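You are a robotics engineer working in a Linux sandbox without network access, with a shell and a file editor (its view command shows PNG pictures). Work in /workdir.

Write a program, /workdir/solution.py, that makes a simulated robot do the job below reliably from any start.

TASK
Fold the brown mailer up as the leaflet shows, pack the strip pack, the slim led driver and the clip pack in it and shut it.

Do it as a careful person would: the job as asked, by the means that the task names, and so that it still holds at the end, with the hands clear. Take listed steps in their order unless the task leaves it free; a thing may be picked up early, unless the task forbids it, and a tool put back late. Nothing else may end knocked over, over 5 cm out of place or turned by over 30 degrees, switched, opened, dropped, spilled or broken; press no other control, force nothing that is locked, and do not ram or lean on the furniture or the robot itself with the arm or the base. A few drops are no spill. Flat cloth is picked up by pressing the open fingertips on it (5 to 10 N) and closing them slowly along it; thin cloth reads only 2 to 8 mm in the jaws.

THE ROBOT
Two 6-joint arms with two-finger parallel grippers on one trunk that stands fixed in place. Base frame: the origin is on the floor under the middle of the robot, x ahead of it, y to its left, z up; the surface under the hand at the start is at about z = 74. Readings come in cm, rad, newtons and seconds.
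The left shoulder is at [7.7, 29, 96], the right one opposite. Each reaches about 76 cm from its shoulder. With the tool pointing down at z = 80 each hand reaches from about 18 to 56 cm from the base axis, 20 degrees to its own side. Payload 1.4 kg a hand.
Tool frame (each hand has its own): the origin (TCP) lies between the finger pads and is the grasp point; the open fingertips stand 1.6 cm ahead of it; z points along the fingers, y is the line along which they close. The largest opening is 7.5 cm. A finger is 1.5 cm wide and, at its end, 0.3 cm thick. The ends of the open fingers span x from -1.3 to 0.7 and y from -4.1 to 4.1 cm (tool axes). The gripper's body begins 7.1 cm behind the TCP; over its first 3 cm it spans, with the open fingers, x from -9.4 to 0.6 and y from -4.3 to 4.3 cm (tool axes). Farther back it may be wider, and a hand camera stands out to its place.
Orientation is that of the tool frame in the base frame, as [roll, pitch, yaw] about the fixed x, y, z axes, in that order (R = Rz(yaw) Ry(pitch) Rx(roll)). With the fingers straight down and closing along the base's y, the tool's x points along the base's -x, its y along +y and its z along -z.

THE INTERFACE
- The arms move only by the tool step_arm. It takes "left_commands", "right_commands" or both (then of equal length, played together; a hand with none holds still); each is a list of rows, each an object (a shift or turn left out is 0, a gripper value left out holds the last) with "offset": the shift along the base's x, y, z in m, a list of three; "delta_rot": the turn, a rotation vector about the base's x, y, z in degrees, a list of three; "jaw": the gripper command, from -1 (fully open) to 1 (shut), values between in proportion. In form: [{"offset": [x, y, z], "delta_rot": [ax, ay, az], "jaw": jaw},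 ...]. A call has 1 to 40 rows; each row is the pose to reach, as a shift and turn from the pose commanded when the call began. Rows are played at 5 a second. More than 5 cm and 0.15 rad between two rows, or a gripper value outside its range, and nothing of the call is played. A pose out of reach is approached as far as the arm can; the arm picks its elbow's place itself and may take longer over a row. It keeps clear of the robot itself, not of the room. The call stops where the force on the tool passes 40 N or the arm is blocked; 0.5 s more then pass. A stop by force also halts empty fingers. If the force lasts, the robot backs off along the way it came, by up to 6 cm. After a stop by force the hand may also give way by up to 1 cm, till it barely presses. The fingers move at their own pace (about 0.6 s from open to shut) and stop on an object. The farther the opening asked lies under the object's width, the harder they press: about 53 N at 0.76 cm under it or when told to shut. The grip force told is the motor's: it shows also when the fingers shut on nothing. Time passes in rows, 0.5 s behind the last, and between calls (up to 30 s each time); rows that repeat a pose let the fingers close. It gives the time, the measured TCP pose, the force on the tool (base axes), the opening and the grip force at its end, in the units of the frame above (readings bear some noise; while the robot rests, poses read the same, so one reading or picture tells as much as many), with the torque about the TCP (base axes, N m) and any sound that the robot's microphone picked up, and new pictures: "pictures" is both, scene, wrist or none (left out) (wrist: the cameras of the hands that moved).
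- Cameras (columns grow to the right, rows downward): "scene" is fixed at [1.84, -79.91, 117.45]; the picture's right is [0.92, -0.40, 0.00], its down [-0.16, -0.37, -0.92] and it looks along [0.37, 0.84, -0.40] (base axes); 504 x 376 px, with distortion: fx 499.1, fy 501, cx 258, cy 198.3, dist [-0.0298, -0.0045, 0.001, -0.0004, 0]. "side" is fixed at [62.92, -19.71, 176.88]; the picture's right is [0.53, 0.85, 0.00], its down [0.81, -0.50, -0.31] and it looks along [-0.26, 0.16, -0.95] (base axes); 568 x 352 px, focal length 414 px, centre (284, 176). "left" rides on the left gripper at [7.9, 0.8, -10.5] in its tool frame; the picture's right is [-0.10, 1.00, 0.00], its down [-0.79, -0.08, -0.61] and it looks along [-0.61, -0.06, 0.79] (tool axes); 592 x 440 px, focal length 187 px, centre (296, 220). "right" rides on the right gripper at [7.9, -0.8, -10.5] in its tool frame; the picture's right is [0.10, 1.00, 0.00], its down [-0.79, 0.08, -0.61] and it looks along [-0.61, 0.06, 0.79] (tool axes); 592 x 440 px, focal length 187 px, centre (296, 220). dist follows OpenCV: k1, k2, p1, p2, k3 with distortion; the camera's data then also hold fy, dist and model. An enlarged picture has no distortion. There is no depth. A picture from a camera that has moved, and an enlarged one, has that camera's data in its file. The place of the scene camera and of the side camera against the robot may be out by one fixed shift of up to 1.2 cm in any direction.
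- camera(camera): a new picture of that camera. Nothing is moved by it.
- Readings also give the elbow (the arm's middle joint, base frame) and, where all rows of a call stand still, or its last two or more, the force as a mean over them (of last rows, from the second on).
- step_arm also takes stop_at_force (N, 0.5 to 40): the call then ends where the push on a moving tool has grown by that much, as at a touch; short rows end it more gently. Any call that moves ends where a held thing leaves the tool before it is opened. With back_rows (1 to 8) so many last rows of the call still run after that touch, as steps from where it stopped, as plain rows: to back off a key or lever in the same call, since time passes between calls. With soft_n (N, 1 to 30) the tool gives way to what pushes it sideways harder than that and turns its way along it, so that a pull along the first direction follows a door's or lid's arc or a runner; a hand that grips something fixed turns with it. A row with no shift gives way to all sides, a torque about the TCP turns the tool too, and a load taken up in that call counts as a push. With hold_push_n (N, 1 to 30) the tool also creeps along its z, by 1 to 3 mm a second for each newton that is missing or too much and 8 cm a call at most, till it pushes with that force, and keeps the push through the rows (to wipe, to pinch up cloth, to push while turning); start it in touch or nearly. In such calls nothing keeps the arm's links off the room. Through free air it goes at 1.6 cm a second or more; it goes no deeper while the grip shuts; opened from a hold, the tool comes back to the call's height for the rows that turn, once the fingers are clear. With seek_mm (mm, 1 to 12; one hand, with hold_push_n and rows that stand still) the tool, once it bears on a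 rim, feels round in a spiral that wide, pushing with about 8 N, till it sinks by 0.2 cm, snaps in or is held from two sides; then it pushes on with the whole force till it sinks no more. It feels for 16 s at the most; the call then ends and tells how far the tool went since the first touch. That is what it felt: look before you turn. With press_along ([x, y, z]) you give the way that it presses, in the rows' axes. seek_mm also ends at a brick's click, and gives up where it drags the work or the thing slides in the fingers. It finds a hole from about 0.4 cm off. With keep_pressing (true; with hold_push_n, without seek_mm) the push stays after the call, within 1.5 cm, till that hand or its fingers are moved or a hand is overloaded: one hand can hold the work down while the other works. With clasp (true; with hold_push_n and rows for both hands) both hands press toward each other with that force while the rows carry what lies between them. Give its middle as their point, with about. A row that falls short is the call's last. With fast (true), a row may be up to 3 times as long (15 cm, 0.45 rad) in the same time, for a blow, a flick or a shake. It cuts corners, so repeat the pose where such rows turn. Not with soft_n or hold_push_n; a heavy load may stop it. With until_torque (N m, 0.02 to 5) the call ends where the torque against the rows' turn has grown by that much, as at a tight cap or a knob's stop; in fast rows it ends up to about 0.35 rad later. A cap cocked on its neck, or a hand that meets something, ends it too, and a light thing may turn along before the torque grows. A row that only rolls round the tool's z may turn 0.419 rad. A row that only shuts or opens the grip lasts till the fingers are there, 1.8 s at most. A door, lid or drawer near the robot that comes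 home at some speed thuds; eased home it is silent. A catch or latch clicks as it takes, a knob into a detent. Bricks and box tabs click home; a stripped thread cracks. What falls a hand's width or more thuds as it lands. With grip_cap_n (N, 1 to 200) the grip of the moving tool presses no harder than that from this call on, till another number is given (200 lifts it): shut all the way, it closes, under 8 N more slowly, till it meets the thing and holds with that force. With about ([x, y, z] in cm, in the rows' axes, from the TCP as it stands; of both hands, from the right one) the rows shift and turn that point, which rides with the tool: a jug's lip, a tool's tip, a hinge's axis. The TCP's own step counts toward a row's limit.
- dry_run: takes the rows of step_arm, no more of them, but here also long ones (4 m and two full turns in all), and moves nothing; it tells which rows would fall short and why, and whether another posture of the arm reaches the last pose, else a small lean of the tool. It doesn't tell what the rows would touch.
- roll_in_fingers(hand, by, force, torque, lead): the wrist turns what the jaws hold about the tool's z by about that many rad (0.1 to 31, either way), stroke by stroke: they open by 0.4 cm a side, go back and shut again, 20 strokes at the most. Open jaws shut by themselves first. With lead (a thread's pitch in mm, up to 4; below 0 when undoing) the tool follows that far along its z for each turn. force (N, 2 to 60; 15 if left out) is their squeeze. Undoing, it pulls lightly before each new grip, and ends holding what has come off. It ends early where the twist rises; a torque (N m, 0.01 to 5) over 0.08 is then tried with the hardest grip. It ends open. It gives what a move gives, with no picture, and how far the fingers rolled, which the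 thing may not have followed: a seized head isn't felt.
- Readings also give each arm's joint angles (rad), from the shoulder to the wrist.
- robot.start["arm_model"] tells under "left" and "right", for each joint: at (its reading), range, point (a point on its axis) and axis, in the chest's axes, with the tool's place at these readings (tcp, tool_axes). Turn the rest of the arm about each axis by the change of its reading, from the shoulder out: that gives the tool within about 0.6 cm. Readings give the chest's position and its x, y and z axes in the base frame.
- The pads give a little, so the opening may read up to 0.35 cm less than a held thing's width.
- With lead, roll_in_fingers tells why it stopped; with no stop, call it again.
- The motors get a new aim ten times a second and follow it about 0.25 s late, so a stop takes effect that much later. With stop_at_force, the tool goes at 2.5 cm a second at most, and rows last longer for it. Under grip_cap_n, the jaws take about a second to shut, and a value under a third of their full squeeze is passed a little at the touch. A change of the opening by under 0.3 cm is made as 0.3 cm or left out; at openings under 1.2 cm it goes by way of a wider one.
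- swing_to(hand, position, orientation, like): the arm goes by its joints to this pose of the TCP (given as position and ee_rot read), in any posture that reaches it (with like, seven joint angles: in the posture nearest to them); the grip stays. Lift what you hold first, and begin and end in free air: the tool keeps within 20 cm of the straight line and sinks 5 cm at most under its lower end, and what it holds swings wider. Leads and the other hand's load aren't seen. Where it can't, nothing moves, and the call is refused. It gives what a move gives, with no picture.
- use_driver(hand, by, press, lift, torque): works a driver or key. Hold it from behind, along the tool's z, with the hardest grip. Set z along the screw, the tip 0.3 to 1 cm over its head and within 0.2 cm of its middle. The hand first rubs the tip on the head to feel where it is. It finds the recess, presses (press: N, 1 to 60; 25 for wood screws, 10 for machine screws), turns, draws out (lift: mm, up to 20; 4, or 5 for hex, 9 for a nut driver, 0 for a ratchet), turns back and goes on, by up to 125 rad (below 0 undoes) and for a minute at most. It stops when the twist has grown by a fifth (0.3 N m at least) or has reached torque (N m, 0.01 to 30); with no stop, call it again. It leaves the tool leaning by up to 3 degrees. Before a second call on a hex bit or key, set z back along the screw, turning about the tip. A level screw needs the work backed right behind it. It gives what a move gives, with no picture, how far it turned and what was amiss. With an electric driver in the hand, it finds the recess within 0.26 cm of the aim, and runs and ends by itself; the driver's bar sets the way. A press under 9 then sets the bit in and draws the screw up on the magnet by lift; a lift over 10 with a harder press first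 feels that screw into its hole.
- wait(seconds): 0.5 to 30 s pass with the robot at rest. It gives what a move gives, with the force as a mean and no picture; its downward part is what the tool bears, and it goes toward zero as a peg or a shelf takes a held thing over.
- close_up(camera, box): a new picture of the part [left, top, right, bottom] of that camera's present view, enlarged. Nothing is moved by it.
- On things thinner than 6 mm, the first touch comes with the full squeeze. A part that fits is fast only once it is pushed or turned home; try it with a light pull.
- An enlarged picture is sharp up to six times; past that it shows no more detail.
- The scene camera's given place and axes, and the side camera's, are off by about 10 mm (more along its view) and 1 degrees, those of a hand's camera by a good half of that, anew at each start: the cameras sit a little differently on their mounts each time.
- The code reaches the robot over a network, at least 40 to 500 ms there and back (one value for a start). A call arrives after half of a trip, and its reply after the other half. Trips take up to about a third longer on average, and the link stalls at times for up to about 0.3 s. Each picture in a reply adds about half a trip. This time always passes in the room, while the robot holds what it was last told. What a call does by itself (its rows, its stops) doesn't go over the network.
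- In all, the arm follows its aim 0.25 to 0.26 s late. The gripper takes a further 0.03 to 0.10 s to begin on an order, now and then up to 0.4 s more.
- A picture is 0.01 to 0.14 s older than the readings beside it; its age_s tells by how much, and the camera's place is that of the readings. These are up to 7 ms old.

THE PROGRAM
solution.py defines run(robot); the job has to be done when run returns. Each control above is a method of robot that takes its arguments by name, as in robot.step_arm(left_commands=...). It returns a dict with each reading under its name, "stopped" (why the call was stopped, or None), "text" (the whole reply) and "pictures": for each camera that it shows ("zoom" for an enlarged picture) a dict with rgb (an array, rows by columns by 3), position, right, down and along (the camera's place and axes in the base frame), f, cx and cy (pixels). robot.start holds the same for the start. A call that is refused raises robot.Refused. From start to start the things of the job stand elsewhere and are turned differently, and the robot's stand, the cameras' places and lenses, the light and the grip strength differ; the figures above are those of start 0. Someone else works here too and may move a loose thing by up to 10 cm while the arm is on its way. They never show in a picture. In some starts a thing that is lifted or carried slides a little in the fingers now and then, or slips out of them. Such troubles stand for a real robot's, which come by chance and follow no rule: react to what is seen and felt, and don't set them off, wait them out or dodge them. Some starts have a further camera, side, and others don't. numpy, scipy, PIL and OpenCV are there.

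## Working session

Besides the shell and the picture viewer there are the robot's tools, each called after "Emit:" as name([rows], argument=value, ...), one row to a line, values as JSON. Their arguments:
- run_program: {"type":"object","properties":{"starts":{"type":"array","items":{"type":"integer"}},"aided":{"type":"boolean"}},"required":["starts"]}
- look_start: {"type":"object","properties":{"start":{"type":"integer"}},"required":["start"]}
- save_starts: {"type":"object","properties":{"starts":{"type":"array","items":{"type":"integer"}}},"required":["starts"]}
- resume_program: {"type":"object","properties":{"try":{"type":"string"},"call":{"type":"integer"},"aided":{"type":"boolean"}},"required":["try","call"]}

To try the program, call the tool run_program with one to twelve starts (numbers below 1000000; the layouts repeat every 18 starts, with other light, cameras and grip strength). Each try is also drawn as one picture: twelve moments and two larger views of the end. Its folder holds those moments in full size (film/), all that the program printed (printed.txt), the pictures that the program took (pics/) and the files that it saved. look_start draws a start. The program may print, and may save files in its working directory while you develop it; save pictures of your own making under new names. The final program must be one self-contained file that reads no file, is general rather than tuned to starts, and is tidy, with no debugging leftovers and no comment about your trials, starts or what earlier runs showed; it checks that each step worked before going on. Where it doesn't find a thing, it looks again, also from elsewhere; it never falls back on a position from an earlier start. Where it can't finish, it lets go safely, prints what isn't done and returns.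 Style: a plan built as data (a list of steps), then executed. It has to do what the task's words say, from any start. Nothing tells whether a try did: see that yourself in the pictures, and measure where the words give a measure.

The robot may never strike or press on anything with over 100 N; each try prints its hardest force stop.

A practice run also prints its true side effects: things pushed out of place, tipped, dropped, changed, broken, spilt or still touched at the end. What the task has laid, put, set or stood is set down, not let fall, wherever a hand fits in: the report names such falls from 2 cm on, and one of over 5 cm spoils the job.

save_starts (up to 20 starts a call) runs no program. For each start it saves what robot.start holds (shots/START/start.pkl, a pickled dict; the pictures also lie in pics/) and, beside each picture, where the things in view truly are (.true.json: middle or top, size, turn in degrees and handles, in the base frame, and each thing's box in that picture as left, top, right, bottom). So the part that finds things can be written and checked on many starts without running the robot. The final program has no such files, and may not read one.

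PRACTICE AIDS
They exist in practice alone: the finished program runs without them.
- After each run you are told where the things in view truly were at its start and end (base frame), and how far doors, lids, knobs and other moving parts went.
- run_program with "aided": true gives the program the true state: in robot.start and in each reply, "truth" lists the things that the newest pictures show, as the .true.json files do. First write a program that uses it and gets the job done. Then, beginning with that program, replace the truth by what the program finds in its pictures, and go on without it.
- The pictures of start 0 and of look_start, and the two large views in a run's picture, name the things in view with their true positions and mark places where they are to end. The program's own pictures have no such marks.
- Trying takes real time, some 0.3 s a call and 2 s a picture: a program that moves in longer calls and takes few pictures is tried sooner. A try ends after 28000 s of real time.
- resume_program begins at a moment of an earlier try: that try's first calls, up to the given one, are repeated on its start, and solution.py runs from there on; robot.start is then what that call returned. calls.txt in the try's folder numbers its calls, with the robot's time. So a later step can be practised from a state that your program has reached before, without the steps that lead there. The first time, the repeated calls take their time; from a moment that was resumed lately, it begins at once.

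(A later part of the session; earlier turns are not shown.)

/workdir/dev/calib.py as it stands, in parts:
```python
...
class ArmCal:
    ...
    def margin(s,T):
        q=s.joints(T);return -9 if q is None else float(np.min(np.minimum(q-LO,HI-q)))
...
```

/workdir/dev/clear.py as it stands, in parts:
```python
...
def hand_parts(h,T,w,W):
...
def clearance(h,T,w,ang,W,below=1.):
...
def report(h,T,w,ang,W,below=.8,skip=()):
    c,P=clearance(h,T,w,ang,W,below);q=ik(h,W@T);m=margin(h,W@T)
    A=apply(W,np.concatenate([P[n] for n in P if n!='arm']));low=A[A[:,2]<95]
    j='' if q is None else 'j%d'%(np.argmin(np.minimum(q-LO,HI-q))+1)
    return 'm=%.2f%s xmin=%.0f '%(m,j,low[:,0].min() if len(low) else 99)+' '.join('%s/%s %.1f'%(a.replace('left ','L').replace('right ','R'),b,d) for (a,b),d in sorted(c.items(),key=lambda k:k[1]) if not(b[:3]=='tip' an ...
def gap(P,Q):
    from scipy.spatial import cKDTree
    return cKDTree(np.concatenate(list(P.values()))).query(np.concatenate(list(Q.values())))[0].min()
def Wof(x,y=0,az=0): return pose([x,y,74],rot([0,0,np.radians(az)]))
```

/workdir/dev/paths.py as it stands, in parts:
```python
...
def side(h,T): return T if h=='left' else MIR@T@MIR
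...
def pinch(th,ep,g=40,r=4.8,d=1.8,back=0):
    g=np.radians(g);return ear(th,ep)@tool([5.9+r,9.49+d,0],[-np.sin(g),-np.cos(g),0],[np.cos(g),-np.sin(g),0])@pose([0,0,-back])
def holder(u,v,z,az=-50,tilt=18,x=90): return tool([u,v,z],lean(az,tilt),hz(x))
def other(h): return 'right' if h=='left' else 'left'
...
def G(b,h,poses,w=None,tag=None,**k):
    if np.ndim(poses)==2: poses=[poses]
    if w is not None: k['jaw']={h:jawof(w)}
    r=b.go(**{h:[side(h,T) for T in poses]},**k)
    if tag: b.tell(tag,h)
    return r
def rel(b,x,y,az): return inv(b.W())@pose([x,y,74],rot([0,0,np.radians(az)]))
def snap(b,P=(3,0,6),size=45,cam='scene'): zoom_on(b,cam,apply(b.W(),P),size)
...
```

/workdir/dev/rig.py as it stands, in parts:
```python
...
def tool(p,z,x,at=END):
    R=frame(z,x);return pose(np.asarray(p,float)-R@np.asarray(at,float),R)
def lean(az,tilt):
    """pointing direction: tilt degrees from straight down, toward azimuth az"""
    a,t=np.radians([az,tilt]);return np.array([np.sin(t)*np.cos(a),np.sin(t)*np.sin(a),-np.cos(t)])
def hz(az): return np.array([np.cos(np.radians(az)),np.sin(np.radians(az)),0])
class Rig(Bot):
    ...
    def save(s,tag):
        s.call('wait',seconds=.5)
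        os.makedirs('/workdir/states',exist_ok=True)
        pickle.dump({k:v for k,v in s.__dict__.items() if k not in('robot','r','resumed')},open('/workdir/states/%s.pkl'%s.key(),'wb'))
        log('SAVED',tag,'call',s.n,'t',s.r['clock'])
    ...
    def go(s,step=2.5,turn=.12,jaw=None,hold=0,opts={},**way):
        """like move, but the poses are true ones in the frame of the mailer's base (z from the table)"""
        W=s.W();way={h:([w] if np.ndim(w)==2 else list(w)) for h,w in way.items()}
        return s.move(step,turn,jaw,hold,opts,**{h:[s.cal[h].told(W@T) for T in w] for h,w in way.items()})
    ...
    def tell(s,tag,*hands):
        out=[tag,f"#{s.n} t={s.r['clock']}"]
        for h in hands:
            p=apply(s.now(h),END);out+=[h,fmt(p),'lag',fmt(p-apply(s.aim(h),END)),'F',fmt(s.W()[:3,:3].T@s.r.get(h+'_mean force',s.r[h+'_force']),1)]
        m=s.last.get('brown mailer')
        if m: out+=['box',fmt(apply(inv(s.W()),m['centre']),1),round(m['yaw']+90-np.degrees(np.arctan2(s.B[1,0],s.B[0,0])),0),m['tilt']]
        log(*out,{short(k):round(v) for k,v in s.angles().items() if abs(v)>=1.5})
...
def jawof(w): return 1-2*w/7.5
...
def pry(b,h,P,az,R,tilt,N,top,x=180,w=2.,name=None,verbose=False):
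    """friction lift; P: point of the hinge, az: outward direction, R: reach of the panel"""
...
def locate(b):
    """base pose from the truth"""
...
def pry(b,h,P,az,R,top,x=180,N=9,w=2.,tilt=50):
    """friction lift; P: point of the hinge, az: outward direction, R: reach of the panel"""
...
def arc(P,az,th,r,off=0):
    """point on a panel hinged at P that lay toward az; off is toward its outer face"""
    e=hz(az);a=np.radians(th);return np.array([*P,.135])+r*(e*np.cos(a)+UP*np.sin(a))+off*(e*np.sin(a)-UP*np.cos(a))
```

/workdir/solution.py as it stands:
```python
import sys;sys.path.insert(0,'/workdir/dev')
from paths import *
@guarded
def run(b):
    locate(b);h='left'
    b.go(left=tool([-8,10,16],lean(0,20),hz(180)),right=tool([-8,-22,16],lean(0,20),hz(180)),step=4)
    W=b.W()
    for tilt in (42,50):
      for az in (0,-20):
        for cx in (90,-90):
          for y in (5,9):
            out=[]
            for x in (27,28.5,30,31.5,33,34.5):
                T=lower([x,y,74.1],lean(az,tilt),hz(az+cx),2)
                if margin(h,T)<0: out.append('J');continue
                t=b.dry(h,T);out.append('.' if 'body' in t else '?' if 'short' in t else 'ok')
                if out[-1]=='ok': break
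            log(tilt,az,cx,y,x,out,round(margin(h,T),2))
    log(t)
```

```bash
cd /workdir && cat runs/024_start2/solution.py; echo ------; cat runs/027_start2/solution.py; echo; cat L P; ls runs; cat runs/027_start2/log.txt | cut -c1-250 | tail -40
```

```text
import sys;sys.path.insert(0,'/workdir/dev')
from paths import *
def run(robot):
    b=Rig(robot);h='left';o=other(h);s=SIDE[h]
    b.go(left=tool([5,18,10],lean(-90,20),hz(180)),right=side('right',holder(-2.5,3,9)),step=4)
    press(b,o,-2.5,3)
    pry(b,h,(9.3,s*9.49),90*s,5.56,45)
    z=lean(-90,45);L=lambda th,r:lower(arc((9.3,9.49),90,th,r,.14),z,hz(180),2)
    G(b,h,[L(20,7.5),L(6,6.8),L(7,4.8),L(25,4.6),L(43,4.4),L(43,2.6)],step=1,tag='under')
    G(b,h,thin(0,45),0,'grip',hold=4,step=.3);log(b.r[h+'_width'])
    rise(b,o,12)
    M=rel(b,37,0,0)
    b.go(**{h:[blend(np.eye(4),M,t)@side(h,thin(55*t,45-5*t)) for t in (.25,.5,.75,1)]},step=1.5,hold=1);b.tell('raised',h);locate(b)
    press(b,o,-2.5,3)
    G(b,h,[thin(35,40),thin(20,35)],step=1.5)
    G(b,h,thin(20,35),3,hold=3);G(b,h,thin(20,30,d=8),3,'released',step=2)
    b.save('P1')
------
import sys;sys.path.insert(0,'/workdir/dev')
from paths import *
@guarded
def run(b):
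    h='left';o=other(h);s=SIDE[h];locate(b)
    T=lambda th,ep,back=0:thin(th,ep,2,9,22,back)
    P=lambda th,ep,back=0:pinch(th,ep,46,3.7,2.1,back)
    G(b,h,[T(19,24,6),T(19,26,2.5),T(19,36,0)],3,'in',step=1.2)
    G(b,h,T(19,36),0,'grip',hold=3);log(b.r[h+'_width'])
    rise(b,o,10)
    G(b,o,[holder(-2,20,12),P(68,0,9)],3,step=4)
    G(b,h,[T(30,42),T(45,42),T(60,42),T(73,42)],0,'raised',step=1,hold=1)
    G(b,o,[P(68,0,4),P(68,0)],3,'in',step=1.2)
    G(b,o,P(68,0),0,'pinch',hold=3);log(b.r[o+'_width'])
    snap(b)
    G(b,h,T(70,35),3,hold=3);G(b,h,T(70,30,7),3,'released',step=2)
    G(b,o,P(92,0),0,'up',step=1,hold=1);locate(b)
    G(b,h,[P(90,15,8),P(90,15,2),P(90,10,0)],4,'in',step=2)
    G(b,h,P(90,5),0,'pinch',hold=3);log(b.r[h+'_width'])
    b.save('both')
    M=rel(b,45,0,0);b.go(**{k:M@side(k,P(92,0)) for k in SIDE},step=1.5,hold=1);b.tell('moved',h,o);locate(b)
    for th,ep in((110,-8),(130,-20),(150,-30),(175,-40),(150,-30),(120,-10),(92,0)): b.go(**{k:side(k,P(th,ep)) for k in SIDE},step=1);b.tell('wall %d'%th,h,o)
    b.go(**{k:side(k,P(92,0)) for k in SIDE},jaw={k:jawof(3) for k in SIDE},hold=3);b.go(**{k:side(k,P(92,0,7)) for k in SIDE});b.tell('released')
    b.save('back done')

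#!/bin/bash
# show the log of the newest run(s)
d=$(ls -dt /workdir/runs/*/ | head -1); echo $d; cat $d/log.txt | cut -c1-${1:-260}
#!/bin/bash
# montage of the newest run's pictures: P pattern cols scale
d=$(ls -dt /workdir/runs/*/ | head -1)
python3 -c "
import cv2,sys,glob,re
sys.path.insert(0,'/workdir/tmp')
from mont import mont
f=[x for x in sorted(glob.glob('$d/pics/*.png')) if re.search('${1:-zoom}',x.split('/')[-1]) and not x.split('/')[-1].startswith('000')][${4:-:}];print([x.split('/')[-1] for x in f])
cv2.imwrite('/workdir/tmp/a.png',mont([cv2.imread(x) for x in f],${2:-2},${3:-1}))"
002_start0
003_start0
004_start4
005_start4
006_start10
006_start15
006_start2
007_start2
008_start2
009_start2
010_start2
011_start2
012_start2
013_start2
014_start2
015_start2
016_start2
017_start2
018_start2
019_start2
020_start2
021_start2
022_start2
023_start2
024_start2
025_start2
026_start2
027_start2
028_start2
state off by [0.0, -0.02, 0.03, 0.0, 0.0, 0.02, 0.02]
resumed /workdir/states/69.3_44.11_17.71_80.08_33.18_-2.3_76.22.pkl
box at [36.88, -0.2] -0.9
in #28 t=72.0 left [8.36, 11.15, 2.21] lag [-0.09, 0.04, -0.05] F [5.3, -0.0, -2.0] box [0.0, 0.0, 0.1] -0.0 0 {'Lbe': 22, 'back': 19}
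grip #29 t=73.7 left [8.39, 11.06, 2.38] lag [-0.06, -0.05, 0.12] F [2.2, 0.8, 0.7] box [0.0, 0.0, 0.1] -0.0 0 {'Lbe': 36, 'back': 19}
0.19
raised #32 t=86.3 left [5.26, 10.82, 3.49] lag [-0.26, -0.15, 0.0] F [-0.0, 1.1, 2.7] box [-0.1, -0.3, 0.2] 2.0 0 {'Lbe': 40, 'back': 72}
in #33 t=88.9 right [7.24, -11.7, 3.6] lag [-0.05, -0.11, 0.04] F [1.2, 0.1, 0.5] box [-0.1, -0.3, 0.2] 2.0 0 {'Lbe': 40, 'back': 72}
pinch #34 t=90.6 right [7.46, -11.73, 3.47] lag [0.17, -0.14, -0.1] F [-2.4, -0.2, 1.6] box [0.0, -0.4, 0.1] 2.0 0 {'Lbe': 40, 'Rbe': 2, 'back': 71}
0.22
released #38 t=94.6 left [3.85, 16.85, 6.84] lag [-0.01, 0.01, -0.12] F [0.6, -0.8, -2.6] box [-0.3, -0.3, 0.2] 2.0 1 {'Rbe': 2, 'Lbe': 22, 'back': 67}
up #39 t=96.3 right [5.61, -11.55, 3.94] lag [-0.16, 0.04, 0.11] F [2.9, -1.4, -1.0] box [-0.6, -0.2, 0.4] 2.0 2 {'Rbe': 2, 'Lbe': 22, 'back': 88}
box at [36.28, -0.37] 0.9
in #40 t=102.8 left [5.63, 11.66, 3.84] lag [0.09, 0.11, 0.0] F [-2.9, -0.3, 2.3] box [0.0, 0.1, 0.4] 0.0 2 {'Lbe': 22, 'Rbe': 2, 'back': 88}
pinch #41 t=104.4 left [5.8, 11.7, 3.84] lag [0.08, 0.12, 0.01] F [-2.2, -0.3, 1.2] box [0.0, -0.0, 0.4] 0.0 2 {'Lbe': 5, 'Rbe': 2, 'back': 88}
0.19
SAVED both call 42 t 105.6
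moved #43 t=107.9 left [14.69, 11.81, 3.82] lag [0.01, 0.07, -0.01] F [-3.8, 0.2, 1.7] right [14.18, -11.42, 3.99] lag [-0.14, 0.01, 0.15] F [-5.0, 0.9, 0.8] box [8.5, 0.3, 0.4] -2.0 2 {'back': 90}
box at [44.8, 0.07] -0.6
wall 110 #44 t=109.2 left [4.88, 11.61, 3.63] lag [-0.03, 0.04, -0.08] F [4.5, 0.2, 0.5] right [4.84, -11.51, 3.73] lag [-0.07, 0.06, 0.02] F [3.7, 0.2, -2.0] box [-0.3, 0.0, 0.3] 1.0 1 {'Lbe': -8, 'Rbe': -6, 'back': 108}
wall 130 #45 t=110.8 left [4.01, 11.47, 3.37] lag [-0.06, 0.01, -0.07] F [2.4, 0.0, -0.1] right [3.88, -11.39, 3.46] lag [-0.19, 0.07, 0.03] F [1.5, 0.6, -1.0] box [-0.4, 0.0, 0.2] 1.0 1 {'Lbe': -19, 'Rbe': -18, 'back': 128}
wall 150 #46 t=112.3 left [3.14, 11.28, 3.0] lag [-0.08, -0.03, 0.11] F [3.3, 2.6, 0.8] right [2.96, -11.23, 3.0] lag [-0.26, 0.08, 0.1] F [1.9, -2.4, -2.9] box [-0.5, 0.0, 0.3] 1.0 1 {'Lbe': -29, 'Rbe': -28}
wall 175 #47 t=113.9 left [2.82, 10.95, 3.31] lag [0.49, -0.15, 1.5] F [-2.7, 13.3, 22.1] right [2.63, -10.81, 3.28] lag [0.3, 0.29, 1.48] F [-6.4, -14.6, 22.8] box [-0.5, 0.0, 0.6] 1.0 5 {'Lbe': -35, 'Rbe': -37}
wall 150 #48 t=115.4 left [3.64, 11.48, 2.87] lag [0.42, 0.18, -0.02] F [-2.7, -4.0, 2.1] right [3.53, -11.44, 2.88] lag [0.31, -0.13, -0.01] F [-2.2, 4.4, 1.6] box [-0.2, 0.0, 0.2] 1.0 0 {'Lbe': -29, 'Rbe': -28, 'back': 145}
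wall 120 #49 t=117.3 left [4.55, 11.76, 3.2] lag [0.19, 0.2, -0.32] F [-1.8, -4.2, 0.6] right [4.62, -11.66, 3.24] lag [0.26, -0.1, -0.28] F [-4.1, 4.3, 3.2] box [-0.1, -0.1, 0.2] 1.0 0 {'Lbe': -11, 'Rbe': -10, 'back': 119}
wall 92 #50 t=119.0 left [5.83, 11.7, 3.53] lag [0.06, 0.11, -0.3] F [0.8, -2.6, 1.4] right [5.88, -11.75, 3.59] lag [0.11, -0.16, -0.25] F [-4.2, 1.8, 2.3] box [-0.1, -0.1, 0.2] 1.0 0 {'back': 93}
released #52 t=122.3 box [-0.4, -0.1, 0.1] -1.0 0 {'Rbe': -9, 'Lbe': -4}
SAVED back done call 53 t 123.6
```

View /workdir/start0/pics/000_scene.png

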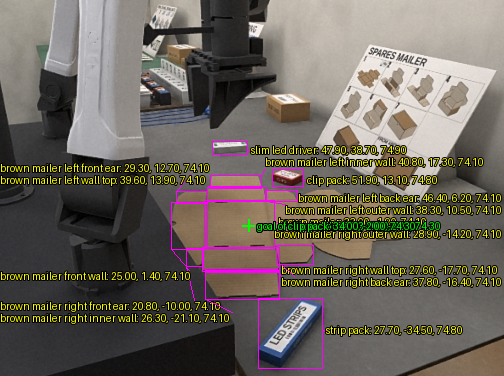

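```bash
cd /workdir && cat > tmp/c1.py <<'E'
import sys;sys.path.insert(0,'/workdir/dev')
from paths import *
from clear import *
W=Wof(46.5)
A={'back':82}
H=side('right',holder(1.8,3,.27,az=-90,tilt=18,x=90))
print('holder',report('right',H,0,A,W,2))
for cx in (90,-90):
  H=side('right',holder(1.8,3,.27,az=-90,tilt=18,x=cx));print('holder',cx,report('right',H,0,A,W,2))
H=side('right',holder(1.8,5,.27,az=-90,tilt=25,x=90));PH=hand_parts('right',H,0,W)
for th,r,tilt in((10,6,45),(30,5.5,45),(60,5.5,48),(90,5.5,48),(110,5.5,45),(130,5.5,38),(152,5.5,33)):
    T=tool(arc((-5.9,6.5),180,th,r,.3),lean(0,tilt),hz(90))
    print(th,report('left',T,0,{**A,'front':th},W,1.5),'| gap',round(gap(hand_parts('left',T,0,W),PH),1),'|',report('right',H,0,{**A,'front':th},W,1.5))
E
python3 tmp/c1.py
```

```text
holder m=0.74j4 xmin=44 lid/j5 -0.0 tuck/j5 -0.0 table/tip+ 0.1 table/tip- 0.1 lid/rail 0.6 back/rail 0.9 table/fin+ 1.0 table/fin- 1.0
holder 90 m=0.74j4 xmin=44 lid/j5 -0.0 tuck/j5 -0.0 table/tip+ 0.1 table/tip- 0.1 lid/rail 0.6 back/rail 0.9 table/fin+ 1.0 table/fin- 1.0
holder -90 m=0.09j6 xmin=44 lid/j5 -0.1 Rwing/j5 -0.0 tuck/j5 0.1 table/tip+ 0.1 table/tip- 0.1 Rback ear/rail 0.2 back/rail 0.5 lid/rail 0.5 Rwing/rail 0.6 table/fin+ 0.7 table/fin- 0.7 Rback ear/fin+ 2.0
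10 m=0.77j3 xmin=15 front/tip+ -0.1 front/tip- -0.1 front/fin+ 0.1 front/fin- 0.1 table/tip- 0.7 table/tip+ 0.9 table/fin- 1.3 | gap 11.8 | m=0.89j4 xmin=44 tuck/j5 -0.1 lid/j5 -0.1 table/tip+ 0.1 table/tip- 0.1 Rwing/j5 0.3 Rwing/rail 0.6 lid/rail 0.6 back/rail 0.6 table/fin+ 0.9 table/fin- 0.9 Rback ear/rail 1.0
30 m=0.78j3 xmin=16 front/fin+ -0.1 front/fin- -0.1 front/tip+ -0.1 front/tip- 0.0 | gap 10.8 | m=0.89j4 xmin=44 tuck/j5 -0.1 lid/j5 -0.1 table/tip+ 0.1 table/tip- 0.1 Rwing/j5 0.3 Rwing/rail 0.6 lid/rail 0.6 back/rail 0.6 table/fin+ 0.9 table/fin- 0.9 Rback ear/rail 1.0
60 m=0.80j3 xmin=18 front/tip+ -0.0 front/fin+ 0.1 front/tip- 0.2 front/fin- 0.4 | gap 9.1 | m=0.89j4 xmin=44 tuck/j5 -0.1 lid/j5 -0.1 table/tip+ 0.1 table/tip- 0.1 Rwing/j5 0.3 Rwing/rail 0.6 lid/rail 0.6 back/rail 0.6 table/fin+ 0.9 table/fin- 0.9 Rback ear/rail 1.0
90 m=0.86j3 xmin=21 front/tip+ 0.0 front/tip- 0.2 front/fin+ 0.6 front/fin- 0.8 | gap 6.3 | m=0.89j4 xmin=44 tuck/j5 -0.1 lid/j5 -0.1 table/tip+ 0.1 table/tip- 0.1 Rwing/j5 0.3 Rwing/rail 0.6 lid/rail 0.6 back/rail 0.6 table/fin+ 0.9 table/fin- 0.9 Rback ear/rail 1.0
110 m=0.94j3 xmin=25 front/tip+ 0.1 front/tip- 0.2 front/fin+ 0.8 front/fin- 1.0 | gap 4.3 | m=0.89j4 xmin=44 tuck/j5 -0.1 lid/j5 -0.1 table/tip+ 0.1 table/tip- 0.1 Rwing/j5 0.3 Rwing/rail 0.6 lid/rail 0.6 back/rail 0.6 table/fin+ 0.9 table/fin- 0.9 Rback ear/rail 1.0 front/rail 1.2 Rfront ear/rail 1.5
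130 m=1.07j5 xmin=29 front/tip+ 0.1 front/tip- 0.2 front/fin+ 1.0 front/fin- 1.0 | gap 1.5 | m=0.89j4 xmin=44 tuck/j5 -0.1 lid/j5 -0.1 table/tip+ 0.1 table/tip- 0.1 Rwing/j5 0.3 Rwing/rail 0.6 lid/rail 0.6 back/rail 0.6 table/fin+ 0.9 table/fin- 0.9 Rback ear/rail 1.0 front/fin+ 1.0
152 m=1.15j5 xmin=31 front/tip- 0.1 front/tip+ 0.2 front/fin- 1.0 front/fin+ 1.1 | gap 0.2 | m=0.89j4 xmin=44 tuck/j5 -0.1 lid/j5 -0.1 table/tip+ 0.1 table/tip- 0.1 Rwing/j5 0.3 front/fin+ 0.4 Rwing/rail 0.6 lid/rail 0.6 back/rail 0.6 table/fin+ 0.9 table/fin- 0.9 Rback ear/rail 1.0
```

```bash
cd /workdir && nproc && cat >> dev/clear.py <<'E'
def worst(h,T,w,angs,W,skip=(),cap=3.,table=True):
    """smallest clearance over several states; the tips and, near them, the fingers may touch the panels in skip"""
    best=(cap,'')
    for A in angs:
        c,_=clearance(h,T,w,A,W,cap)
        for (a,p),d in c.items():
            if p[:3] in('tip','fin') and (a in skip): 
                if p[:3]=='tip' or d>.2: continue
            if d<best[0]: best=(d,a+'/'+p)
    return best
def search(f,x0,sig,n=300,seed=0,lo=None,hi=None):
    rng=np.random.default_rng(seed);x=np.array(x0,float);fx=f(x);sig=np.array(sig,float)
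    for i in range(n):
        y=x+sig*rng.standard_normal(len(x))*rng.choice([1,.4,.15])
        if lo is not None: y=np.clip(y,lo,hi)
        fy=f(y)
        if fy[0]>=fx[0]: x,fx=y,fy
    return np.round(x,1).tolist(),fx
E
cat > tmp/c1.py <<'E'
import sys;sys.path.insert(0,'/workdir/dev')
from paths import *
from clear import *
from multiprocessing import Pool
W=Wof(46.5)
angs=[{'back':82,'front':f} for f in (110,130,152)]
PP=[hand_parts('left',tool(arc((-5.9,5),180,th,r,.3),lean(0,tilt),hz(90)),0,W) for th,r,tilt in((130,5.5,40),(152,5.5,35))]
def f(x):
    u,v,az,tilt,cx=x;H=side('right',holder(u,v,.27,az=az,tilt=tilt,x=cx))
    m=margin('right',W@H)
    if m<.15: return (-5+m,'ik')
    d=worst('right',H,0,angs,W,skip=('table',));P=hand_parts('right',H,0,W);g=min(gap(P,Q) for Q in PP)
    return (min(d[0],g-1),d[1],round(g,1),round(m,2))
def job(a): return search(f,a,[.6,1,10,6,20],250,lo=[-1,1,-130,0,-180],hi=[2.5,5.5,-30,45,360])
with Pool(6) as p:
    for r in p.map(job,[[1,4,-90,30,90],[1,4,-80,30,120],[1,4,-80,35,-90],[1,4,-70,35,230],[1,4,-80,35,180],[1,4,-80,25,60]]): print(r)
E
time python3 tmp/c1.py
```

```text
2
([1.3, 4.5, -105.4, 34.6, 90.5], (np.float64(-0.053395349938279546), 'tuck/j5', np.float64(1.2), 0.7))
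([1.1, 5.5, -65.2, 44.6, 133.5], (np.float64(-0.09854366626970212), 'front/fin+', np.float64(2.2), 1.02))
([1.4, 5.5, -97.4, 24.7, -92.4], (np.float64(-0.04632234543991953), 'right wing/j5', np.float64(3.1), 0.21))
([1.2, 5.1, -79.8, 21.9, 183.0], (np.float64(-0.09737085789997146), 'right wing/cyl', np.float64(2.5), 0.88))
([2.5, 5.4, -69.8, 45.0, 120.0], (np.float64(-0.0713571007308007), 'front/fin+', np.float64(2.1), 0.97))
([1.2, 5.5, -109.2, 36.7, 87.8], (np.float64(-0.03998754930843007), 'right wing/j5', np.float64(1.4), 0.61))
real	0m39.877s
user	1m13.461s
sys	0m3.273s
```

```bash
cd /workdir && cat > tmp/c1.py <<'E'
import sys;sys.path.insert(0,'/workdir/dev')
from paths import *
from clear import *
W=Wof(46.5)
for u,v,az,tilt,cx in [(1.3,5,-90,35,90),(1.3,5,-90,40,90),(1.3,6,-90,40,90),(1.5,6,-75,40,105),(1.5,6,-90,45,180),(1.5,6,-90,55,180),(1.5,6,-80,55,150),(2,7,-90,50,-90),(2,7,-90,60,-90)]:
    H=side('right',holder(u,v,.27,az=az,tilt=tilt,x=cx));P=hand_parts('right',H,0,W)
    print((u,v,az,tilt,cx),'j5',fmt(P['j5'].min(0),0),fmt(P['j5'].max(0),0),'rail',fmt(P['rail'].min(0),0),fmt(P['rail'].max(0),0))
    for f in (100,125,152):print('    ',f,report('right',H,0,{'back':82,'front':f},W,1.2,skip=('table',)))
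E
time python3 tmp/c1.py
```

```text
(1.3, 5, -90, 35, 90) j5 [2.0, -14.0, 15.0] [11.0, -5.0, 23.0] rail [-3.0, -11.0, 7.0] [6.0, -2.0, 14.0]
     100 m=0.98j6 xmin=43 tuck/j5 -0.1 lid/j5 -0.0 Rwing/j5 0.1 table/fin+ 0.7 table/fin- 0.7 Rback ear/rail 1.0 back/rail 1.0 lid/rail 1.1 Rwing/rail 1.1
     125 m=0.98j6 xmin=43 tuck/j5 -0.1 lid/j5 -0.0 Rwing/j5 0.1 front/fin+ 0.7 table/fin+ 0.7 table/fin- 0.7 Rfront ear/fin+ 0.8 front/rail 0.9 Rfront ear/rail 0.9 Rback ear/rail 1.0 back/rail 1.0 lid/rail 1.1 Rwing/rail 1.1
     152 m=0.98j6 xmin=43 tuck/j5 -0.1 lid/j5 -0.0 front/fin+ -0.0 Rwing/j5 0.1 table/fin+ 0.7 table/fin- 0.7 Rback ear/rail 1.0 back/rail 1.0 lid/rail 1.1 Rwing/rail 1.1 front/fin- 1.1
(1.3, 5, -90, 40, 90) j5 [2.0, -15.0, 15.0] [11.0, -7.0, 23.0] rail [-3.0, -12.0, 6.0] [6.0, -3.0, 14.0]
     100 m=0.90j5 xmin=43 Rwing/j5 -0.1 tuck/j5 0.1 lid/j5 0.3 table/fin+ 0.6 table/fin- 0.6 Rback ear/rail 0.9 back/rail 1.0 Rwing/rail 1.1 lid/rail 1.1
     125 m=0.90j5 xmin=43 Rwing/j5 -0.1 tuck/j5 0.1 lid/j5 0.3 Rfront ear/rail 0.5 table/fin+ 0.6 table/fin- 0.6 front/fin+ 0.7 Rfront ear/fin+ 0.8 front/rail 0.9 Rback ear/rail 0.9 back/rail 1.0 Rwing/rail 1.1 lid/rail 1.1
     152 m=0.90j5 xmin=43 front/fin+ -0.1 Rwing/j5 -0.1 tuck/j5 0.1 lid/j5 0.3 table/fin+ 0.6 table/fin- 0.6 Rback ear/rail 0.9 Rfront ear/fin+ 0.9 back/rail 1.0 Rwing/rail 1.1 front/fin- 1.1 lid/rail 1.1
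(1.3, 6, -90, 40, 90) j5 [2.0, -16.0, 15.0] [11.0, -8.0, 23.0] rail [-3.0, -13.0, 6.0] [6.0, -4.0, 14.0]
     100 m=0.89j5 xmin=43 tuck/j5 -0.1 Rwing/j5 -0.1 lid/j5 0.4 table/fin+ 0.6 table/fin- 0.6 Rback ear/rail 0.9 Rwing/rail 1.1 lid/rail 1.2
     125 m=0.89j5 xmin=43 tuck/j5 -0.1 Rwing/j5 -0.1 lid/j5 0.4 Rfront ear/rail 0.5 table/fin+ 0.6 table/fin- 0.6 front/fin+ 0.8 Rfront ear/fin+ 0.8 Rback ear/rail 0.9 Rwing/rail 1.1 lid/rail 1.2
     152 m=0.89j5 xmin=43 tuck/j5 -0.1 front/fin+ -0.1 Rwing/j5 -0.1 Rfront ear/fin+ 0.1 lid/j5 0.4 table/fin+ 0.6 table/fin- 0.6 Rback ear/rail 0.9 front/fin- 1.1 Rwing/rail 1.1 lid/rail 1.2
(1.5, 6, -75, 40, 105) j5 [-0.0, -16.0, 15.0] [9.0, -8.0, 24.0] rail [-5.0, -14.0, 6.0] [6.0, -3.0, 14.0]
     100 m=1.00j5 xmin=40 Rfront ear/rail 0.4 front/rail 0.6 table/fin+ 0.6 table/fin- 0.6 lid/j5 0.8 Rwing/j5 0.9 lid/rail 1.2
     125 m=1.00j5 xmin=40 Rfront ear/fin+ -0.1 front/fin+ -0.1 Rfront ear/rail 0.6 table/fin+ 0.6 table/fin- 0.6 lid/j5 0.8 Rwing/j5 0.9 front/rail 1.0 lid/rail 1.2
     152 m=1.00j5 xmin=40 front/fin+ -0.0 Rfront ear/fin+ 0.4 front/fin- 0.5 table/fin+ 0.6 table/fin- 0.6 Rfront ear/fin- 0.7 lid/j5 0.8 Rwing/j5 0.9 lid/rail 1.2
(1.5, 6, -90, 45, 180) j5 [8.0, -21.0, 11.0] [16.0, -14.0, 18.0] rail [1.0, -16.0, 3.0] [11.0, -9.0, 11.0]
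     100 m=0.78j5 xmin=38 Rback ear/fin+ -0.1 Rback ear/fin- -0.1 back/fin+ -0.1 Rwing/fin+ -0.1 back/fin- -0.1 Rback ear/rail -0.1 Rwing/rail 0.0 Rwing/cyl 0.1 lid/fin+ 0.1 lid/rail 0.2 Rwing/j5 0.3 Rback ear/cyl 0.4 table/fin- 0.6 back/rail 0.7 table/fin+ 0.9
     125 m=0.78j5 xmin=38 Rback ear/fin+ -0.1 Rback ear/fin- -0.1 back/fin+ -0.1 Rwing/fin+ -0.1 back/fin- -0.1 Rback ear/rail -0.1 Rwing/rail 0.0 Rwing/cyl 0.1 lid/fin+ 0.1 lid/rail 0.2 Rwing/j5 0.3 Rback ear/cyl 0.4 table/fin- 0.6 back/rail 0.7 table/fin+ 0.9
     152 m=0.78j5 xmin=38 Rback ear/fin+ -0.1 Rback ear/fin- -0.1 back/fin+ -0.1 Rwing/fin+ -0.1 back/fin- -0.1 Rback ear/rail -0.1 Rwing/rail 0.0 Rwing/cyl 0.1 lid/fin+ 0.1 lid/rail 0.2 Rwing/j5 0.3 Rback ear/cyl 0.4 table/fin- 0.6 back/rail 0.7 front/fin+ 0.8 front/fin- 0.8 table/fin+ 0.9 Rfront ear/fin- 1.0 Rfront ear/fin+ 1.0
(1.5, 6, -90, 55, 180) j5 [8.0, -24.0, 8.0] [16.0, -16.0, 16.0] rail [1.0, -17.0, 1.0] [11.0, -10.0, 10.0]
     100 m=0.60j5 xmin=38 back/fin+ -0.1 Rback ear/fin+ -0.1 Rback ear/fin- -0.1 Rback ear/rail -0.1 Rback ear/cyl -0.0 back/fin- 0.0 Rwing/rail 0.0 table/fin- 0.5 Rwing/cyl 0.7 Rwing/fin+ 0.8 table/fin+ 0.8 lid/rail 1.1 back/rail 1.2
     125 m=0.60j5 xmin=38 back/fin+ -0.1 Rback ear/fin+ -0.1 Rback ear/fin- -0.1 Rback ear/rail -0.1 Rback ear/cyl -0.0 back/fin- 0.0 Rwing/rail 0.0 table/fin- 0.5 Rwing/cyl 0.7 Rwing/fin+ 0.8 table/fin+ 0.8 lid/rail 1.1 back/rail 1.2
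     152 m=0.60j5 xmin=38 back/fin+ -0.1 Rback ear/fin+ -0.1 Rback ear/fin- -0.1 Rback ear/rail -0.1 Rback ear/cyl -0.0 back/fin- 0.0 Rwing/rail 0.0 table/fin- 0.5 Rwing/cyl 0.7 Rwing/fin+ 0.8 front/fin+ 0.8 table/fin+ 0.8 front/fin- 0.9 Rfront ear/fin+ 1.0 Rfront ear/fin- 1.0 lid/rail 1.1 back/rail 1.2
(1.5, 6, -80, 55, 150) j5 [4.0, -23.0, 11.0] [13.0, -15.0, 20.0] rail [-2.0, -17.0, 1.0] [11.0, -9.0, 13.0]
     100 m=0.68j5 xmin=37 Rback ear/fin- -0.1 Rback ear/fin+ -0.1 Rwing/fin+ -0.1 Rwing/rail -0.1 Rback ear/rail -0.1 back/fin+ -0.0 lid/fin+ -0.0 lid/rail 0.2 back/fin- 0.2 table/fin- 0.3 table/fin+ 0.6 Rwing/cyl 0.7 Rwing/fin- 0.7 Rwing/j5 1.0 Rback ear/cyl 1.1
     125 m=0.68j5 xmin=37 Rback ear/fin- -0.1 Rback ear/fin+ -0.1 Rwing/fin+ -0.1 Rwing/rail -0.1 Rback ear/rail -0.1 back/fin+ -0.0 lid/fin+ -0.0 lid/rail 0.2 back/fin- 0.2 table/fin- 0.3 table/fin+ 0.6 Rwing/cyl 0.7 Rwing/fin- 0.7 Rwing/j5 1.0 Rback ear/cyl 1.1 front/fin+ 1.2
     152 m=0.68j5 xmin=37 Rback ear/fin- -0.1 Rback ear/fin+ -0.1 Rwing/fin+ -0.1 Rwing/rail -0.1 front/fin+ -0.1 Rback ear/rail -0.1 back/fin+ -0.0 lid/fin+ -0.0 Rfront ear/fin+ 0.1 lid/rail 0.2 back/fin- 0.2 Rfront ear/fin- 0.3 table/fin- 0.3 front/fin- 0.5 table/fin+ 0.6 Rwing/cyl 0.7 Rwing/fin- 0.7 Rfront ear/rail 0.9 Rwing/j5 1.0 Rback ear/cyl 1.1
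(2, 7, -90, 50, -90) j5 [4.0, -27.0, 6.0] [12.0, -19.0, 13.0] rail [-2.0, -21.0, -2.0] [6.0, -13.0, 7.0]
     100 m=0.27j6 xmin=43 table/fin+ -2.6 table/fin- -2.6 table/rail -1.8 Rback ear/rail -0.1 table/cyl 1.2
     125 m=0.27j6 xmin=43 table/fin+ -2.6 table/fin- -2.6 table/rail -1.8 Rback ear/rail -0.1 Rfront ear/rail 0.0 table/cyl 1.2
     152 m=0.27j6 xmin=43 table/fin+ -2.6 table/fin- -2.6 table/rail -1.8 Rback ear/rail -0.1 Rfront ear/fin- -0.0 Rfront ear/rail 0.3 front/fin- 0.5 table/cyl 1.2
(2, 7, -90, 60, -90) j5 [4.0, -28.0, 3.0] [12.0, -21.0, 11.0] rail [-2.0, -21.0, -4.0] [6.0, -14.0, 6.0]
     100 m=0.26j6 xmin=43 table/fin+ -4.5 table/fin- -4.5 table/rail -3.9 table/cyl -1.0 Rback ear/rail -0.1
     125 m=0.26j6 xmin=43 table/fin+ -4.5 table/fin- -4.5 table/rail -3.9 table/cyl -1.0 Rback ear/rail -0.1 Rfront ear/rail 0.1
     152 m=0.26j6 xmin=43 table/fin+ -4.5 table/fin- -4.5 table/rail -3.9 table/cyl -1.0 Rback ear/rail -0.1 Rfront ear/fin- -0.0 Rfront ear/rail -0.0 front/fin- 0.9
real	0m0.724s
user	0m0.817s
sys	0m0.051s
```

```bash
cd /workdir && cat > tmp/c1.py <<'E'
import sys;sys.path.insert(0,'/workdir/dev')
from paths import *
from clear import *
W=Wof(46.5)
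PP=[hand_parts('left',tool(arc((-5.9,5),180,th,r,.3),lean(0,tilt),hz(90)),0,W) for th,r,tilt in((130,5.5,40),(152,5.5,35))]
for u,v,az,tilt,cx in [(2.5,5,-72,40,108),(2.8,5,-72,35,108),(2.8,5,-75,30,105),(3,5,-65,25,115),(3,5,-60,20,90)]:
    H=side('right',holder(u,v,.27,az=az,tilt=tilt,x=cx));P=hand_parts('right',H,0,W)
    print((u,v,az,tilt,cx),'j5',fmt(P['j5'].min(0),0),fmt(P['j5'].max(0),0),'gap',[round(gap(P,Q),1) for Q in PP])
    for f in (110,130,152):print('    ',f,report('right',H,0,{'back':82,'front':f},W,1.2,skip=('table',)))
E
time python3 tmp/c1.py
```

```text
(2.5, 5, -72, 40, 108) j5 [0.0, -15.0, 16.0] [9.0, -7.0, 24.0] gap [np.float64(2.5), np.float64(0.6)]
     110 m=1.03j5 xmin=40 tuck/j5 0.1 lid/rail 0.2 front/rail 0.2 lid/j5 0.2 Rfront ear/rail 0.5 table/fin+ 0.6 table/fin- 0.6 Rwing/j5 0.7 Rwing/rail 1.0
     130 m=1.03j5 xmin=40 front/fin+ 0.1 tuck/j5 0.1 lid/rail 0.2 lid/j5 0.2 Rfront ear/fin+ 0.5 table/fin+ 0.6 table/fin- 0.6 front/rail 0.7 Rwing/j5 0.7 Rfront ear/rail 0.8 Rwing/rail 1.0
     152 m=1.03j5 xmin=40 front/fin+ -0.1 tuck/j5 0.1 lid/rail 0.2 lid/j5 0.2 table/fin+ 0.6 table/fin- 0.6 Rwing/j5 0.7 Rwing/rail 1.0
(2.8, 5, -72, 35, 108) j5 [1.0, -13.0, 16.0] [10.0, -5.0, 25.0] gap [np.float64(3.0), np.float64(0.5)]
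     110 m=1.10j5 xmin=42 lid/j5 -0.1 lid/rail -0.1 tuck/j5 0.0 Rwing/j5 0.3 front/rail 0.5 Rwing/rail 0.7 table/fin+ 0.7 table/fin- 0.7 lid/fin- 1.0 back/rail 1.1 Rback ear/rail 1.1 Rfront ear/rail 1.2
     130 m=1.10j5 xmin=42 lid/j5 -0.1 lid/rail -0.1 tuck/j5 0.0 Rwing/j5 0.3 front/fin+ 0.6 Rwing/rail 0.7 table/fin+ 0.7 table/fin- 0.7 lid/fin- 1.0 back/rail 1.1 front/rail 1.1 Rback ear/rail 1.1
     152 m=1.10j5 xmin=42 lid/j5 -0.1 lid/rail -0.1 tuck/j5 0.0 Rwing/j5 0.3 front/fin+ 0.4 Rwing/rail 0.7 table/fin+ 0.7 table/fin- 0.7 lid/fin- 1.0 back/rail 1.1 Rback ear/rail 1.1
(2.8, 5, -75, 30, 105) j5 [2.0, -12.0, 16.0] [11.0, -3.0, 25.0] gap [np.float64(3.3), np.float64(0.7)]
     110 m=1.12j4 xmin=44 lid/rail -0.1 lid/j5 -0.1 tuck/j5 -0.1 Rwing/j5 0.3 Rwing/rail 0.5 back/rail 0.8 table/fin+ 0.8 table/fin- 0.8 lid/fin- 0.8 Rback ear/rail 0.8 front/rail 1.0
     130 m=1.12j4 xmin=44 lid/rail -0.1 lid/j5 -0.1 tuck/j5 -0.1 Rwing/j5 0.3 Rwing/rail 0.5 back/rail 0.8 table/fin+ 0.8 table/fin- 0.8 lid/fin- 0.8 Rback ear/rail 0.8 front/fin+ 1.0
     152 m=1.12j4 xmin=44 lid/rail -0.1 lid/j5 -0.1 tuck/j5 -0.1 Rwing/j5 0.3 Rwing/rail 0.5 front/fin+ 0.7 back/rail 0.8 table/fin+ 0.8 table/fin- 0.8 lid/fin- 0.8 Rback ear/rail 0.8
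(3, 5, -65, 25, 115) j5 [2.0, -10.0, 17.0] [11.0, -1.0, 25.0] gap [np.float64(3.3), np.float64(1.3)]
     110 m=1.08j4 xmin=43 lid/rail -0.1 lid/fin- -0.1 tuck/j5 -0.1 lid/j5 0.2 Rwing/rail 0.7 table/fin+ 0.9 table/fin- 0.9 back/fin- 1.0 front/rail 1.1
     130 m=1.08j4 xmin=43 lid/rail -0.1 lid/fin- -0.1 tuck/j5 -0.1 lid/j5 0.2 Rwing/rail 0.7 table/fin+ 0.9 table/fin- 0.9 back/fin- 1.0 front/fin+ 1.1
     152 m=1.08j4 xmin=43 lid/rail -0.1 lid/fin- -0.1 tuck/j5 -0.1 lid/j5 0.2 Rwing/rail 0.7 front/fin+ 0.8 table/fin+ 0.9 table/fin- 0.9 back/fin- 1.0
(3, 5, -60, 20, 90) j5 [0.0, -8.0, 16.0] [9.0, 1.0, 25.0] gap [np.float64(1.3), np.float64(0.1)]
     110 m=1.02j6 xmin=43 tuck/j5 -0.1 lid/j5 0.1 front/rail 0.9 table/fin+ 0.9 lid/rail 0.9 table/fin- 1.0
     130 m=1.02j6 xmin=43 tuck/j5 -0.1 lid/j5 0.1 table/fin+ 0.9 lid/rail 0.9 table/fin- 1.0 front/fin+ 1.1
     152 m=1.02j6 xmin=43 tuck/j5 -0.1 lid/j5 0.1 table/fin+ 0.9 front/fin+ 0.9 lid/rail 0.9 table/fin- 1.0
real	0m1.033s
user	0m0.866s
sys	0m0.123s
```

```bash
cd /workdir && cat > tmp/c1.py <<'E'
import sys;sys.path.insert(0,'/workdir/dev')
from paths import *
from clear import *
W=Wof(46.5)
PT=[(th,tool(arc((-5.9,6),180,th,r,.3),lean(az,tilt),hz(90+az))) for th,r,az,tilt in((110,5.5,-20,48),(130,5.5,-25,46),(152,5.5,-30,42))]
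for th,T in PT: print(report('left',T,0,{'back':82,'front':th},W,1.2))
PP=[hand_parts('left',T,0,W) for th,T in PT]
for u,v,az,tilt,cx in [(2.4,5,-62,23,100),(2.4,5,-62,23,90),(2.4,5,-65,28,100),(2.4,5,-55,18,95),(2.2,5,-62,23,110),(2.2,5,-62,23,-100)]:
    H=side('right',holder(u,v,.27,az=az,tilt=tilt,x=cx));P=hand_parts('right',H,0,W)
    print((u,v,az,tilt,cx),'j5',fmt(P['j5'].min(0),0),fmt(P['j5'].max(0),0),'gap',[round(gap(P,Q),1) for Q in PP])
    for f in (110,130,152):print('    ',f,report('right',H,0,{'back':82,'front':f},W,1.2,skip=('table',)))
E
time python3 tmp/c1.py
```

```text
m=0.68j3 xmin=20 front/tip+ -0.1 front/tip- -0.0 front/fin+ 0.7 front/fin- 0.8
m=0.71j6 xmin=22 front/tip+ -0.0 front/tip- -0.0 front/fin+ 0.8 front/fin- 0.8
m=0.61j6 xmin=24 front/tip- -0.0 front/tip+ 0.0 front/fin- 0.8 front/fin+ 0.9
(2.4, 5, -62, 23, 100) j5 [0.0, -9.0, 17.0] [9.0, 0.0, 25.0] gap [np.float64(5.6), np.float64(4.6), np.float64(3.3)]
     110 m=1.11j4 xmin=43 tuck/j5 -0.1 front/rail 0.3 lid/j5 0.5 table/fin+ 0.9 table/fin- 0.9 lid/rail 1.1
     130 m=1.11j4 xmin=43 tuck/j5 -0.1 front/fin+ 0.4 lid/j5 0.5 table/fin+ 0.9 table/fin- 0.9 lid/rail 1.1
     152 m=1.11j4 xmin=43 tuck/j5 -0.1 front/fin+ 0.3 lid/j5 0.5 table/fin+ 0.9 table/fin- 0.9 lid/rail 1.1
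(2.4, 5, -62, 23, 90) j5 [-1.0, -9.0, 16.0] [8.0, 0.0, 25.0] gap [np.float64(4.1), np.float64(3.2), np.float64(2.1)]
     110 m=1.02j6 xmin=42 front/rail 0.1 tuck/j5 0.5 lid/j5 0.8 table/fin+ 0.9 table/fin- 0.9 Rfront ear/rail 1.2
     130 m=1.02j6 xmin=42 front/fin+ 0.4 tuck/j5 0.5 lid/j5 0.8 table/fin+ 0.9 table/fin- 0.9
     152 m=1.02j6 xmin=42 front/fin+ 0.3 tuck/j5 0.5 lid/j5 0.8 table/fin+ 0.9 table/fin- 0.9
(2.4, 5, -65, 28, 100) j5 [-0.0, -11.0, 16.0] [8.0, -2.0, 25.0] gap [np.float64(5.8), np.float64(4.9), np.float64(3.5)]
     110 m=1.18j6 xmin=42 front/rail -0.1 tuck/j5 0.1 lid/j5 0.7 table/fin+ 0.8 table/fin- 0.8
     130 m=1.18j6 xmin=42 tuck/j5 0.1 front/fin+ 0.2 lid/j5 0.7 table/fin+ 0.8 table/fin- 0.8
     152 m=1.18j6 xmin=42 tuck/j5 0.1 front/fin+ 0.1 lid/j5 0.7 table/fin+ 0.8 table/fin- 0.8
(2.4, 5, -55, 18, 95) j5 [-0.0, -7.0, 16.0] [9.0, 2.0, 25.0] gap [np.float64(4.4), np.float64(3.5), np.float64(2.3)]
     110 m=1.01j4 xmin=42 tuck/j5 -0.1 lid/j5 0.2 front/rail 0.5 table/fin+ 0.9 table/fin- 1.0
     130 m=1.01j4 xmin=42 tuck/j5 -0.1 lid/j5 0.2 front/fin+ 0.6 table/fin+ 0.9 table/fin- 1.0
     152 m=1.01j4 xmin=42 tuck/j5 -0.1 lid/j5 0.2 front/fin+ 0.4 table/fin+ 0.9 table/fin- 1.0
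(2.2, 5, -62, 23, 110) j5 [1.0, -9.0, 17.0] [9.0, -0.0, 25.0] gap [np.float64(7.0), np.float64(6.0), np.float64(4.6)]
     110 m=1.09j4 xmin=43 lid/rail -0.1 tuck/j5 -0.0 lid/j5 0.2 front/rail 0.6 table/fin+ 0.9 table/fin- 0.9 lid/fin- 1.1
     130 m=1.09j4 xmin=43 lid/rail -0.1 tuck/j5 -0.0 lid/j5 0.2 front/fin+ 0.4 table/fin+ 0.9 table/fin- 0.9 lid/fin- 1.1
     152 m=1.09j4 xmin=43 lid/rail -0.1 tuck/j5 -0.0 front/fin+ 0.2 lid/j5 0.2 table/fin+ 0.9 table/fin- 0.9 lid/fin- 1.1 front/fin- 1.2
(2.2, 5, -62, 23, -100) j5 [1.0, -18.0, 13.0] [10.0, -9.0, 22.0] gap [np.float64(5.4), np.float64(4.2), np.float64(3.5)]
     110 m=0.32j6 xmin=40 Rwing/j5 -0.1 front/rail 0.1 Rfront ear/rail 0.4 Rback ear/rail 0.5 table/fin- 0.6 table/fin+ 0.7 Rback ear/fin+ 0.8 Rwing/rail 1.0 lid/j5 1.0
     130 m=0.32j6 xmin=40 Rwing/j5 -0.1 Rfront ear/rail 0.1 front/fin- 0.3 Rback ear/rail 0.5 table/fin- 0.6 Rfront ear/fin- 0.6 table/fin+ 0.7 Rback ear/fin+ 0.8 Rwing/rail 1.0 front/rail 1.0 lid/j5 1.0
     152 m=0.32j6 xmin=40 Rwing/j5 -0.1 front/fin- 0.2 Rfront ear/fin- 0.5 Rback ear/rail 0.5 table/fin- 0.6 table/fin+ 0.7 Rback ear/fin+ 0.8 Rwing/rail 1.0 lid/j5 1.0
real	0m0.874s
user	0m0.991s
sys	0m0.065s
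```

```bash
cd /workdir && cat > solution.py <<'E'
import sys;sys.path.insert(0,'/workdir/dev')
from paths import *
@guarded
def run(b):
    h='left';o=other(h);s=SIDE[h];locate(b)
    P=lambda th,ep,back=0:pinch(th,ep,46,3.7,2.1,back)
    M=rel(b,47,0,0);b.go(**{k:M@side(k,P(92,0)) for k in SIDE},step=1.5,hold=1);b.tell('moved',h,o);locate(b)
    for way in([(110,-8),(130,-20),(150,-30)],[(160,-35)],[(150,-30),(120,-10),(92,0),(86,25)]): b.go(**{k:[side(k,P(*a)) for a in way] for k in SIDE},step=1);b.tell('wall %d'%way[-1][0],h,o)
    b.go(**{k:side(k,P(86,25)) for k in SIDE},jaw={k:jawof(3) for k in SIDE},hold=3);b.go(**{k:side(k,P(86,15,7)) for k in SIDE});b.tell('released')
    locate(b)
    b.go(left=[tool([-6,18,14],lean(-50,35),hz(130))],right=side('right',holder(-1,10,14,az=-60,tilt=21,x=100)),step=4,jaw={'right':1})
    H=lambda u,z:holder(u,5,z,az=-60,tilt=21,x=100)
    G(b,o,[H(-1,8),H(2.7,1)],step=3);G(b,o,H(2.7,-.8),step=1,tag='hold')
    b.save('front ready')
    snap(b)
    pry(b,h,(-5.9,5),180,6.75,45,x=90,tilt=46)
    snap(b,(-6,0,4))
    b.save('front pried')
E
echo
```

```text
(no output)
```

Emit:
resume_program(try="027_start2", call=42, aided=true)

```text
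start 2: the program ran to its end; ended at 113 s after 5 calls; force stops 0; side effects: mailer right back ear is still touched; mailer left back ear is still touched; picture: runs/029_start2/film.png
truly, at the start (base frame, cm): brown mailer middle [36.3, 6.1, 74.1], turned -97.0 degrees; strip pack middle [26.1, -25.4, 74.8], turned -113.0 degrees; brown mailer inside top [36.7, 6.0, 74.3], turned -97.0 degrees; slim led driver middle [41.6, 39.9, 74.9], turned -89.0 degrees; clip pack middle [58.9, 34.8, 74.8], turned 174.0 degrees; brown mailer right front ear middle [25.9, -4.9, 74.1], turned to -0.0 degrees (shut 90.0, open 0.0); blue plug middle [26.3, 65.8, 74.7], turned -90.0 degrees; brown mailer right outer wall middle [34.8, -7.0, 74.1], turned to -0.0 degrees (shut 90.0, open 0.0); brown mailer right wall top middle [34.4, -10.7, 74.1], turned to 0.0 degrees (shut 90.0, open 0.0); brown mailer right inner wall middle [33.9, -14.3, 74.1], turned to 0.0 degrees (shut 90.0, open 0.0); brown mailer front wall middle [27.2, 7.1, 74.1], turned to 0.0 degrees (shut 90.0, open 0.0); blue test lead middle [40.7, 65.7, 74.3]; brown mailer right back ear middle [44.0, -7.0, 74.1], turned to 0.0 degrees (shut 90.0, open 0.0); brown mailer back wall middle [45.5, 5.0, 74.1], turned to -0.0 degrees (shut 90.0, open 0.0); brown mailer left front ear middle [28.7, 19.2, 74.1], turned to -0.0 degrees (shut 90.0, open 0.0); brown mailer right lid wing middle [53.3, -7.2, 74.1], turned to 0.0 degrees (shut 90.0, open 0.0)
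truly, at the end (base frame, cm): brown mailer middle [46.3, 0.1, 74.6], turned -91.0 degrees; strip pack middle [25.9, -26.6, 74.8], turned -119.0 degrees; brown mailer inside top [46.6, 0.1, 74.7], turned -91.0 degrees; slim led driver middle [41.6, 39.9, 74.9], turned -89.0 degrees; clip pack middle [58.9, 34.8, 74.8], turned 174.0 degrees; brown mailer left back ear middle [50.0, 11.8, 77.6], turned to -32.0 degrees (shut 90.0, open 0.0); brown mailer right back ear middle [49.7, -11.6, 77.6], turned to -31.5 degrees (shut 90.0, open 0.0); brown mailer right outer wall middle [46.1, -13.1, 74.6], turned to 0.6 degrees (shut 90.0, open 0.0); brown mailer left outer wall middle [46.4, 13.3, 74.6], turned to 0.7 degrees (shut 90.0, open 0.0); brown mailer right wall top middle [46.1, -16.7, 74.6], turned to -0.0 degrees (shut 90.0, open 0.0); brown mailer left wall top middle [46.4, 17.0, 74.6], turned to -0.0 degrees (shut 90.0, open 0.0); brown mailer right lid wing middle [40.8, -11.0, 80.4], turned to 0.0 degrees (shut 90.0, open 0.0); brown mailer left lid wing middle [41.0, 11.4, 80.4], turned to 0.0 degrees (shut 90.0, open 0.0); brown mailer right inner wall middle [46.1, -20.4, 74.7], turned to -0.0 degrees (shut 90.0, open 0.0); brown mailer left inner wall middle [46.4, 20.7, 74.7], turned to -0.0 degrees (shut 90.0, open 0.0); brown mailer right front ear middle [37.0, -11.9, 74.2], turned to 0.7 degrees (shut 90.0, open 0.0)
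truly, parts that move: brown mailer right front ear turns from 90 (shut) to 0 (open) degrees: -0 at the start, -0 to 0.7 on the way, 0.7 at the end; brown mailer right outer wall turns from 90 (shut) to 0 (open) degrees: -0 at the start, -0 to 0.7 on the way, 0.6 at the end; brown mailer right wall top turns from 90 (shut) to 0 (open) degrees: 0 at the start, 0 to 0 on the way, -0 at the end; brown mailer right inner wall turns from 90 (shut) to 0 (open) degrees: 0 at the start, 0 to 0 on the way, -0 at the end; brown mailer front wall turns from 90 (shut) to 0 (open) degrees: 0 at the start, 0 to 1 on the way, 1 at the end; brown mailer right back ear turns from 90 (shut) to 0 (open) degrees: 0 at the start, -31.5 to 2.4 on the way, -31.5 at the end; brown mailer back wall turns from 90 (shut) to 0 (open) degrees: -0 at the start, -0 to 89.4 on the way, 89.4 at the end; brown mailer left front ear turns from 90 (shut) to 0 (open) degrees: -0 at the start, -0 to 0.2 on the way, 0.2 at the end
```

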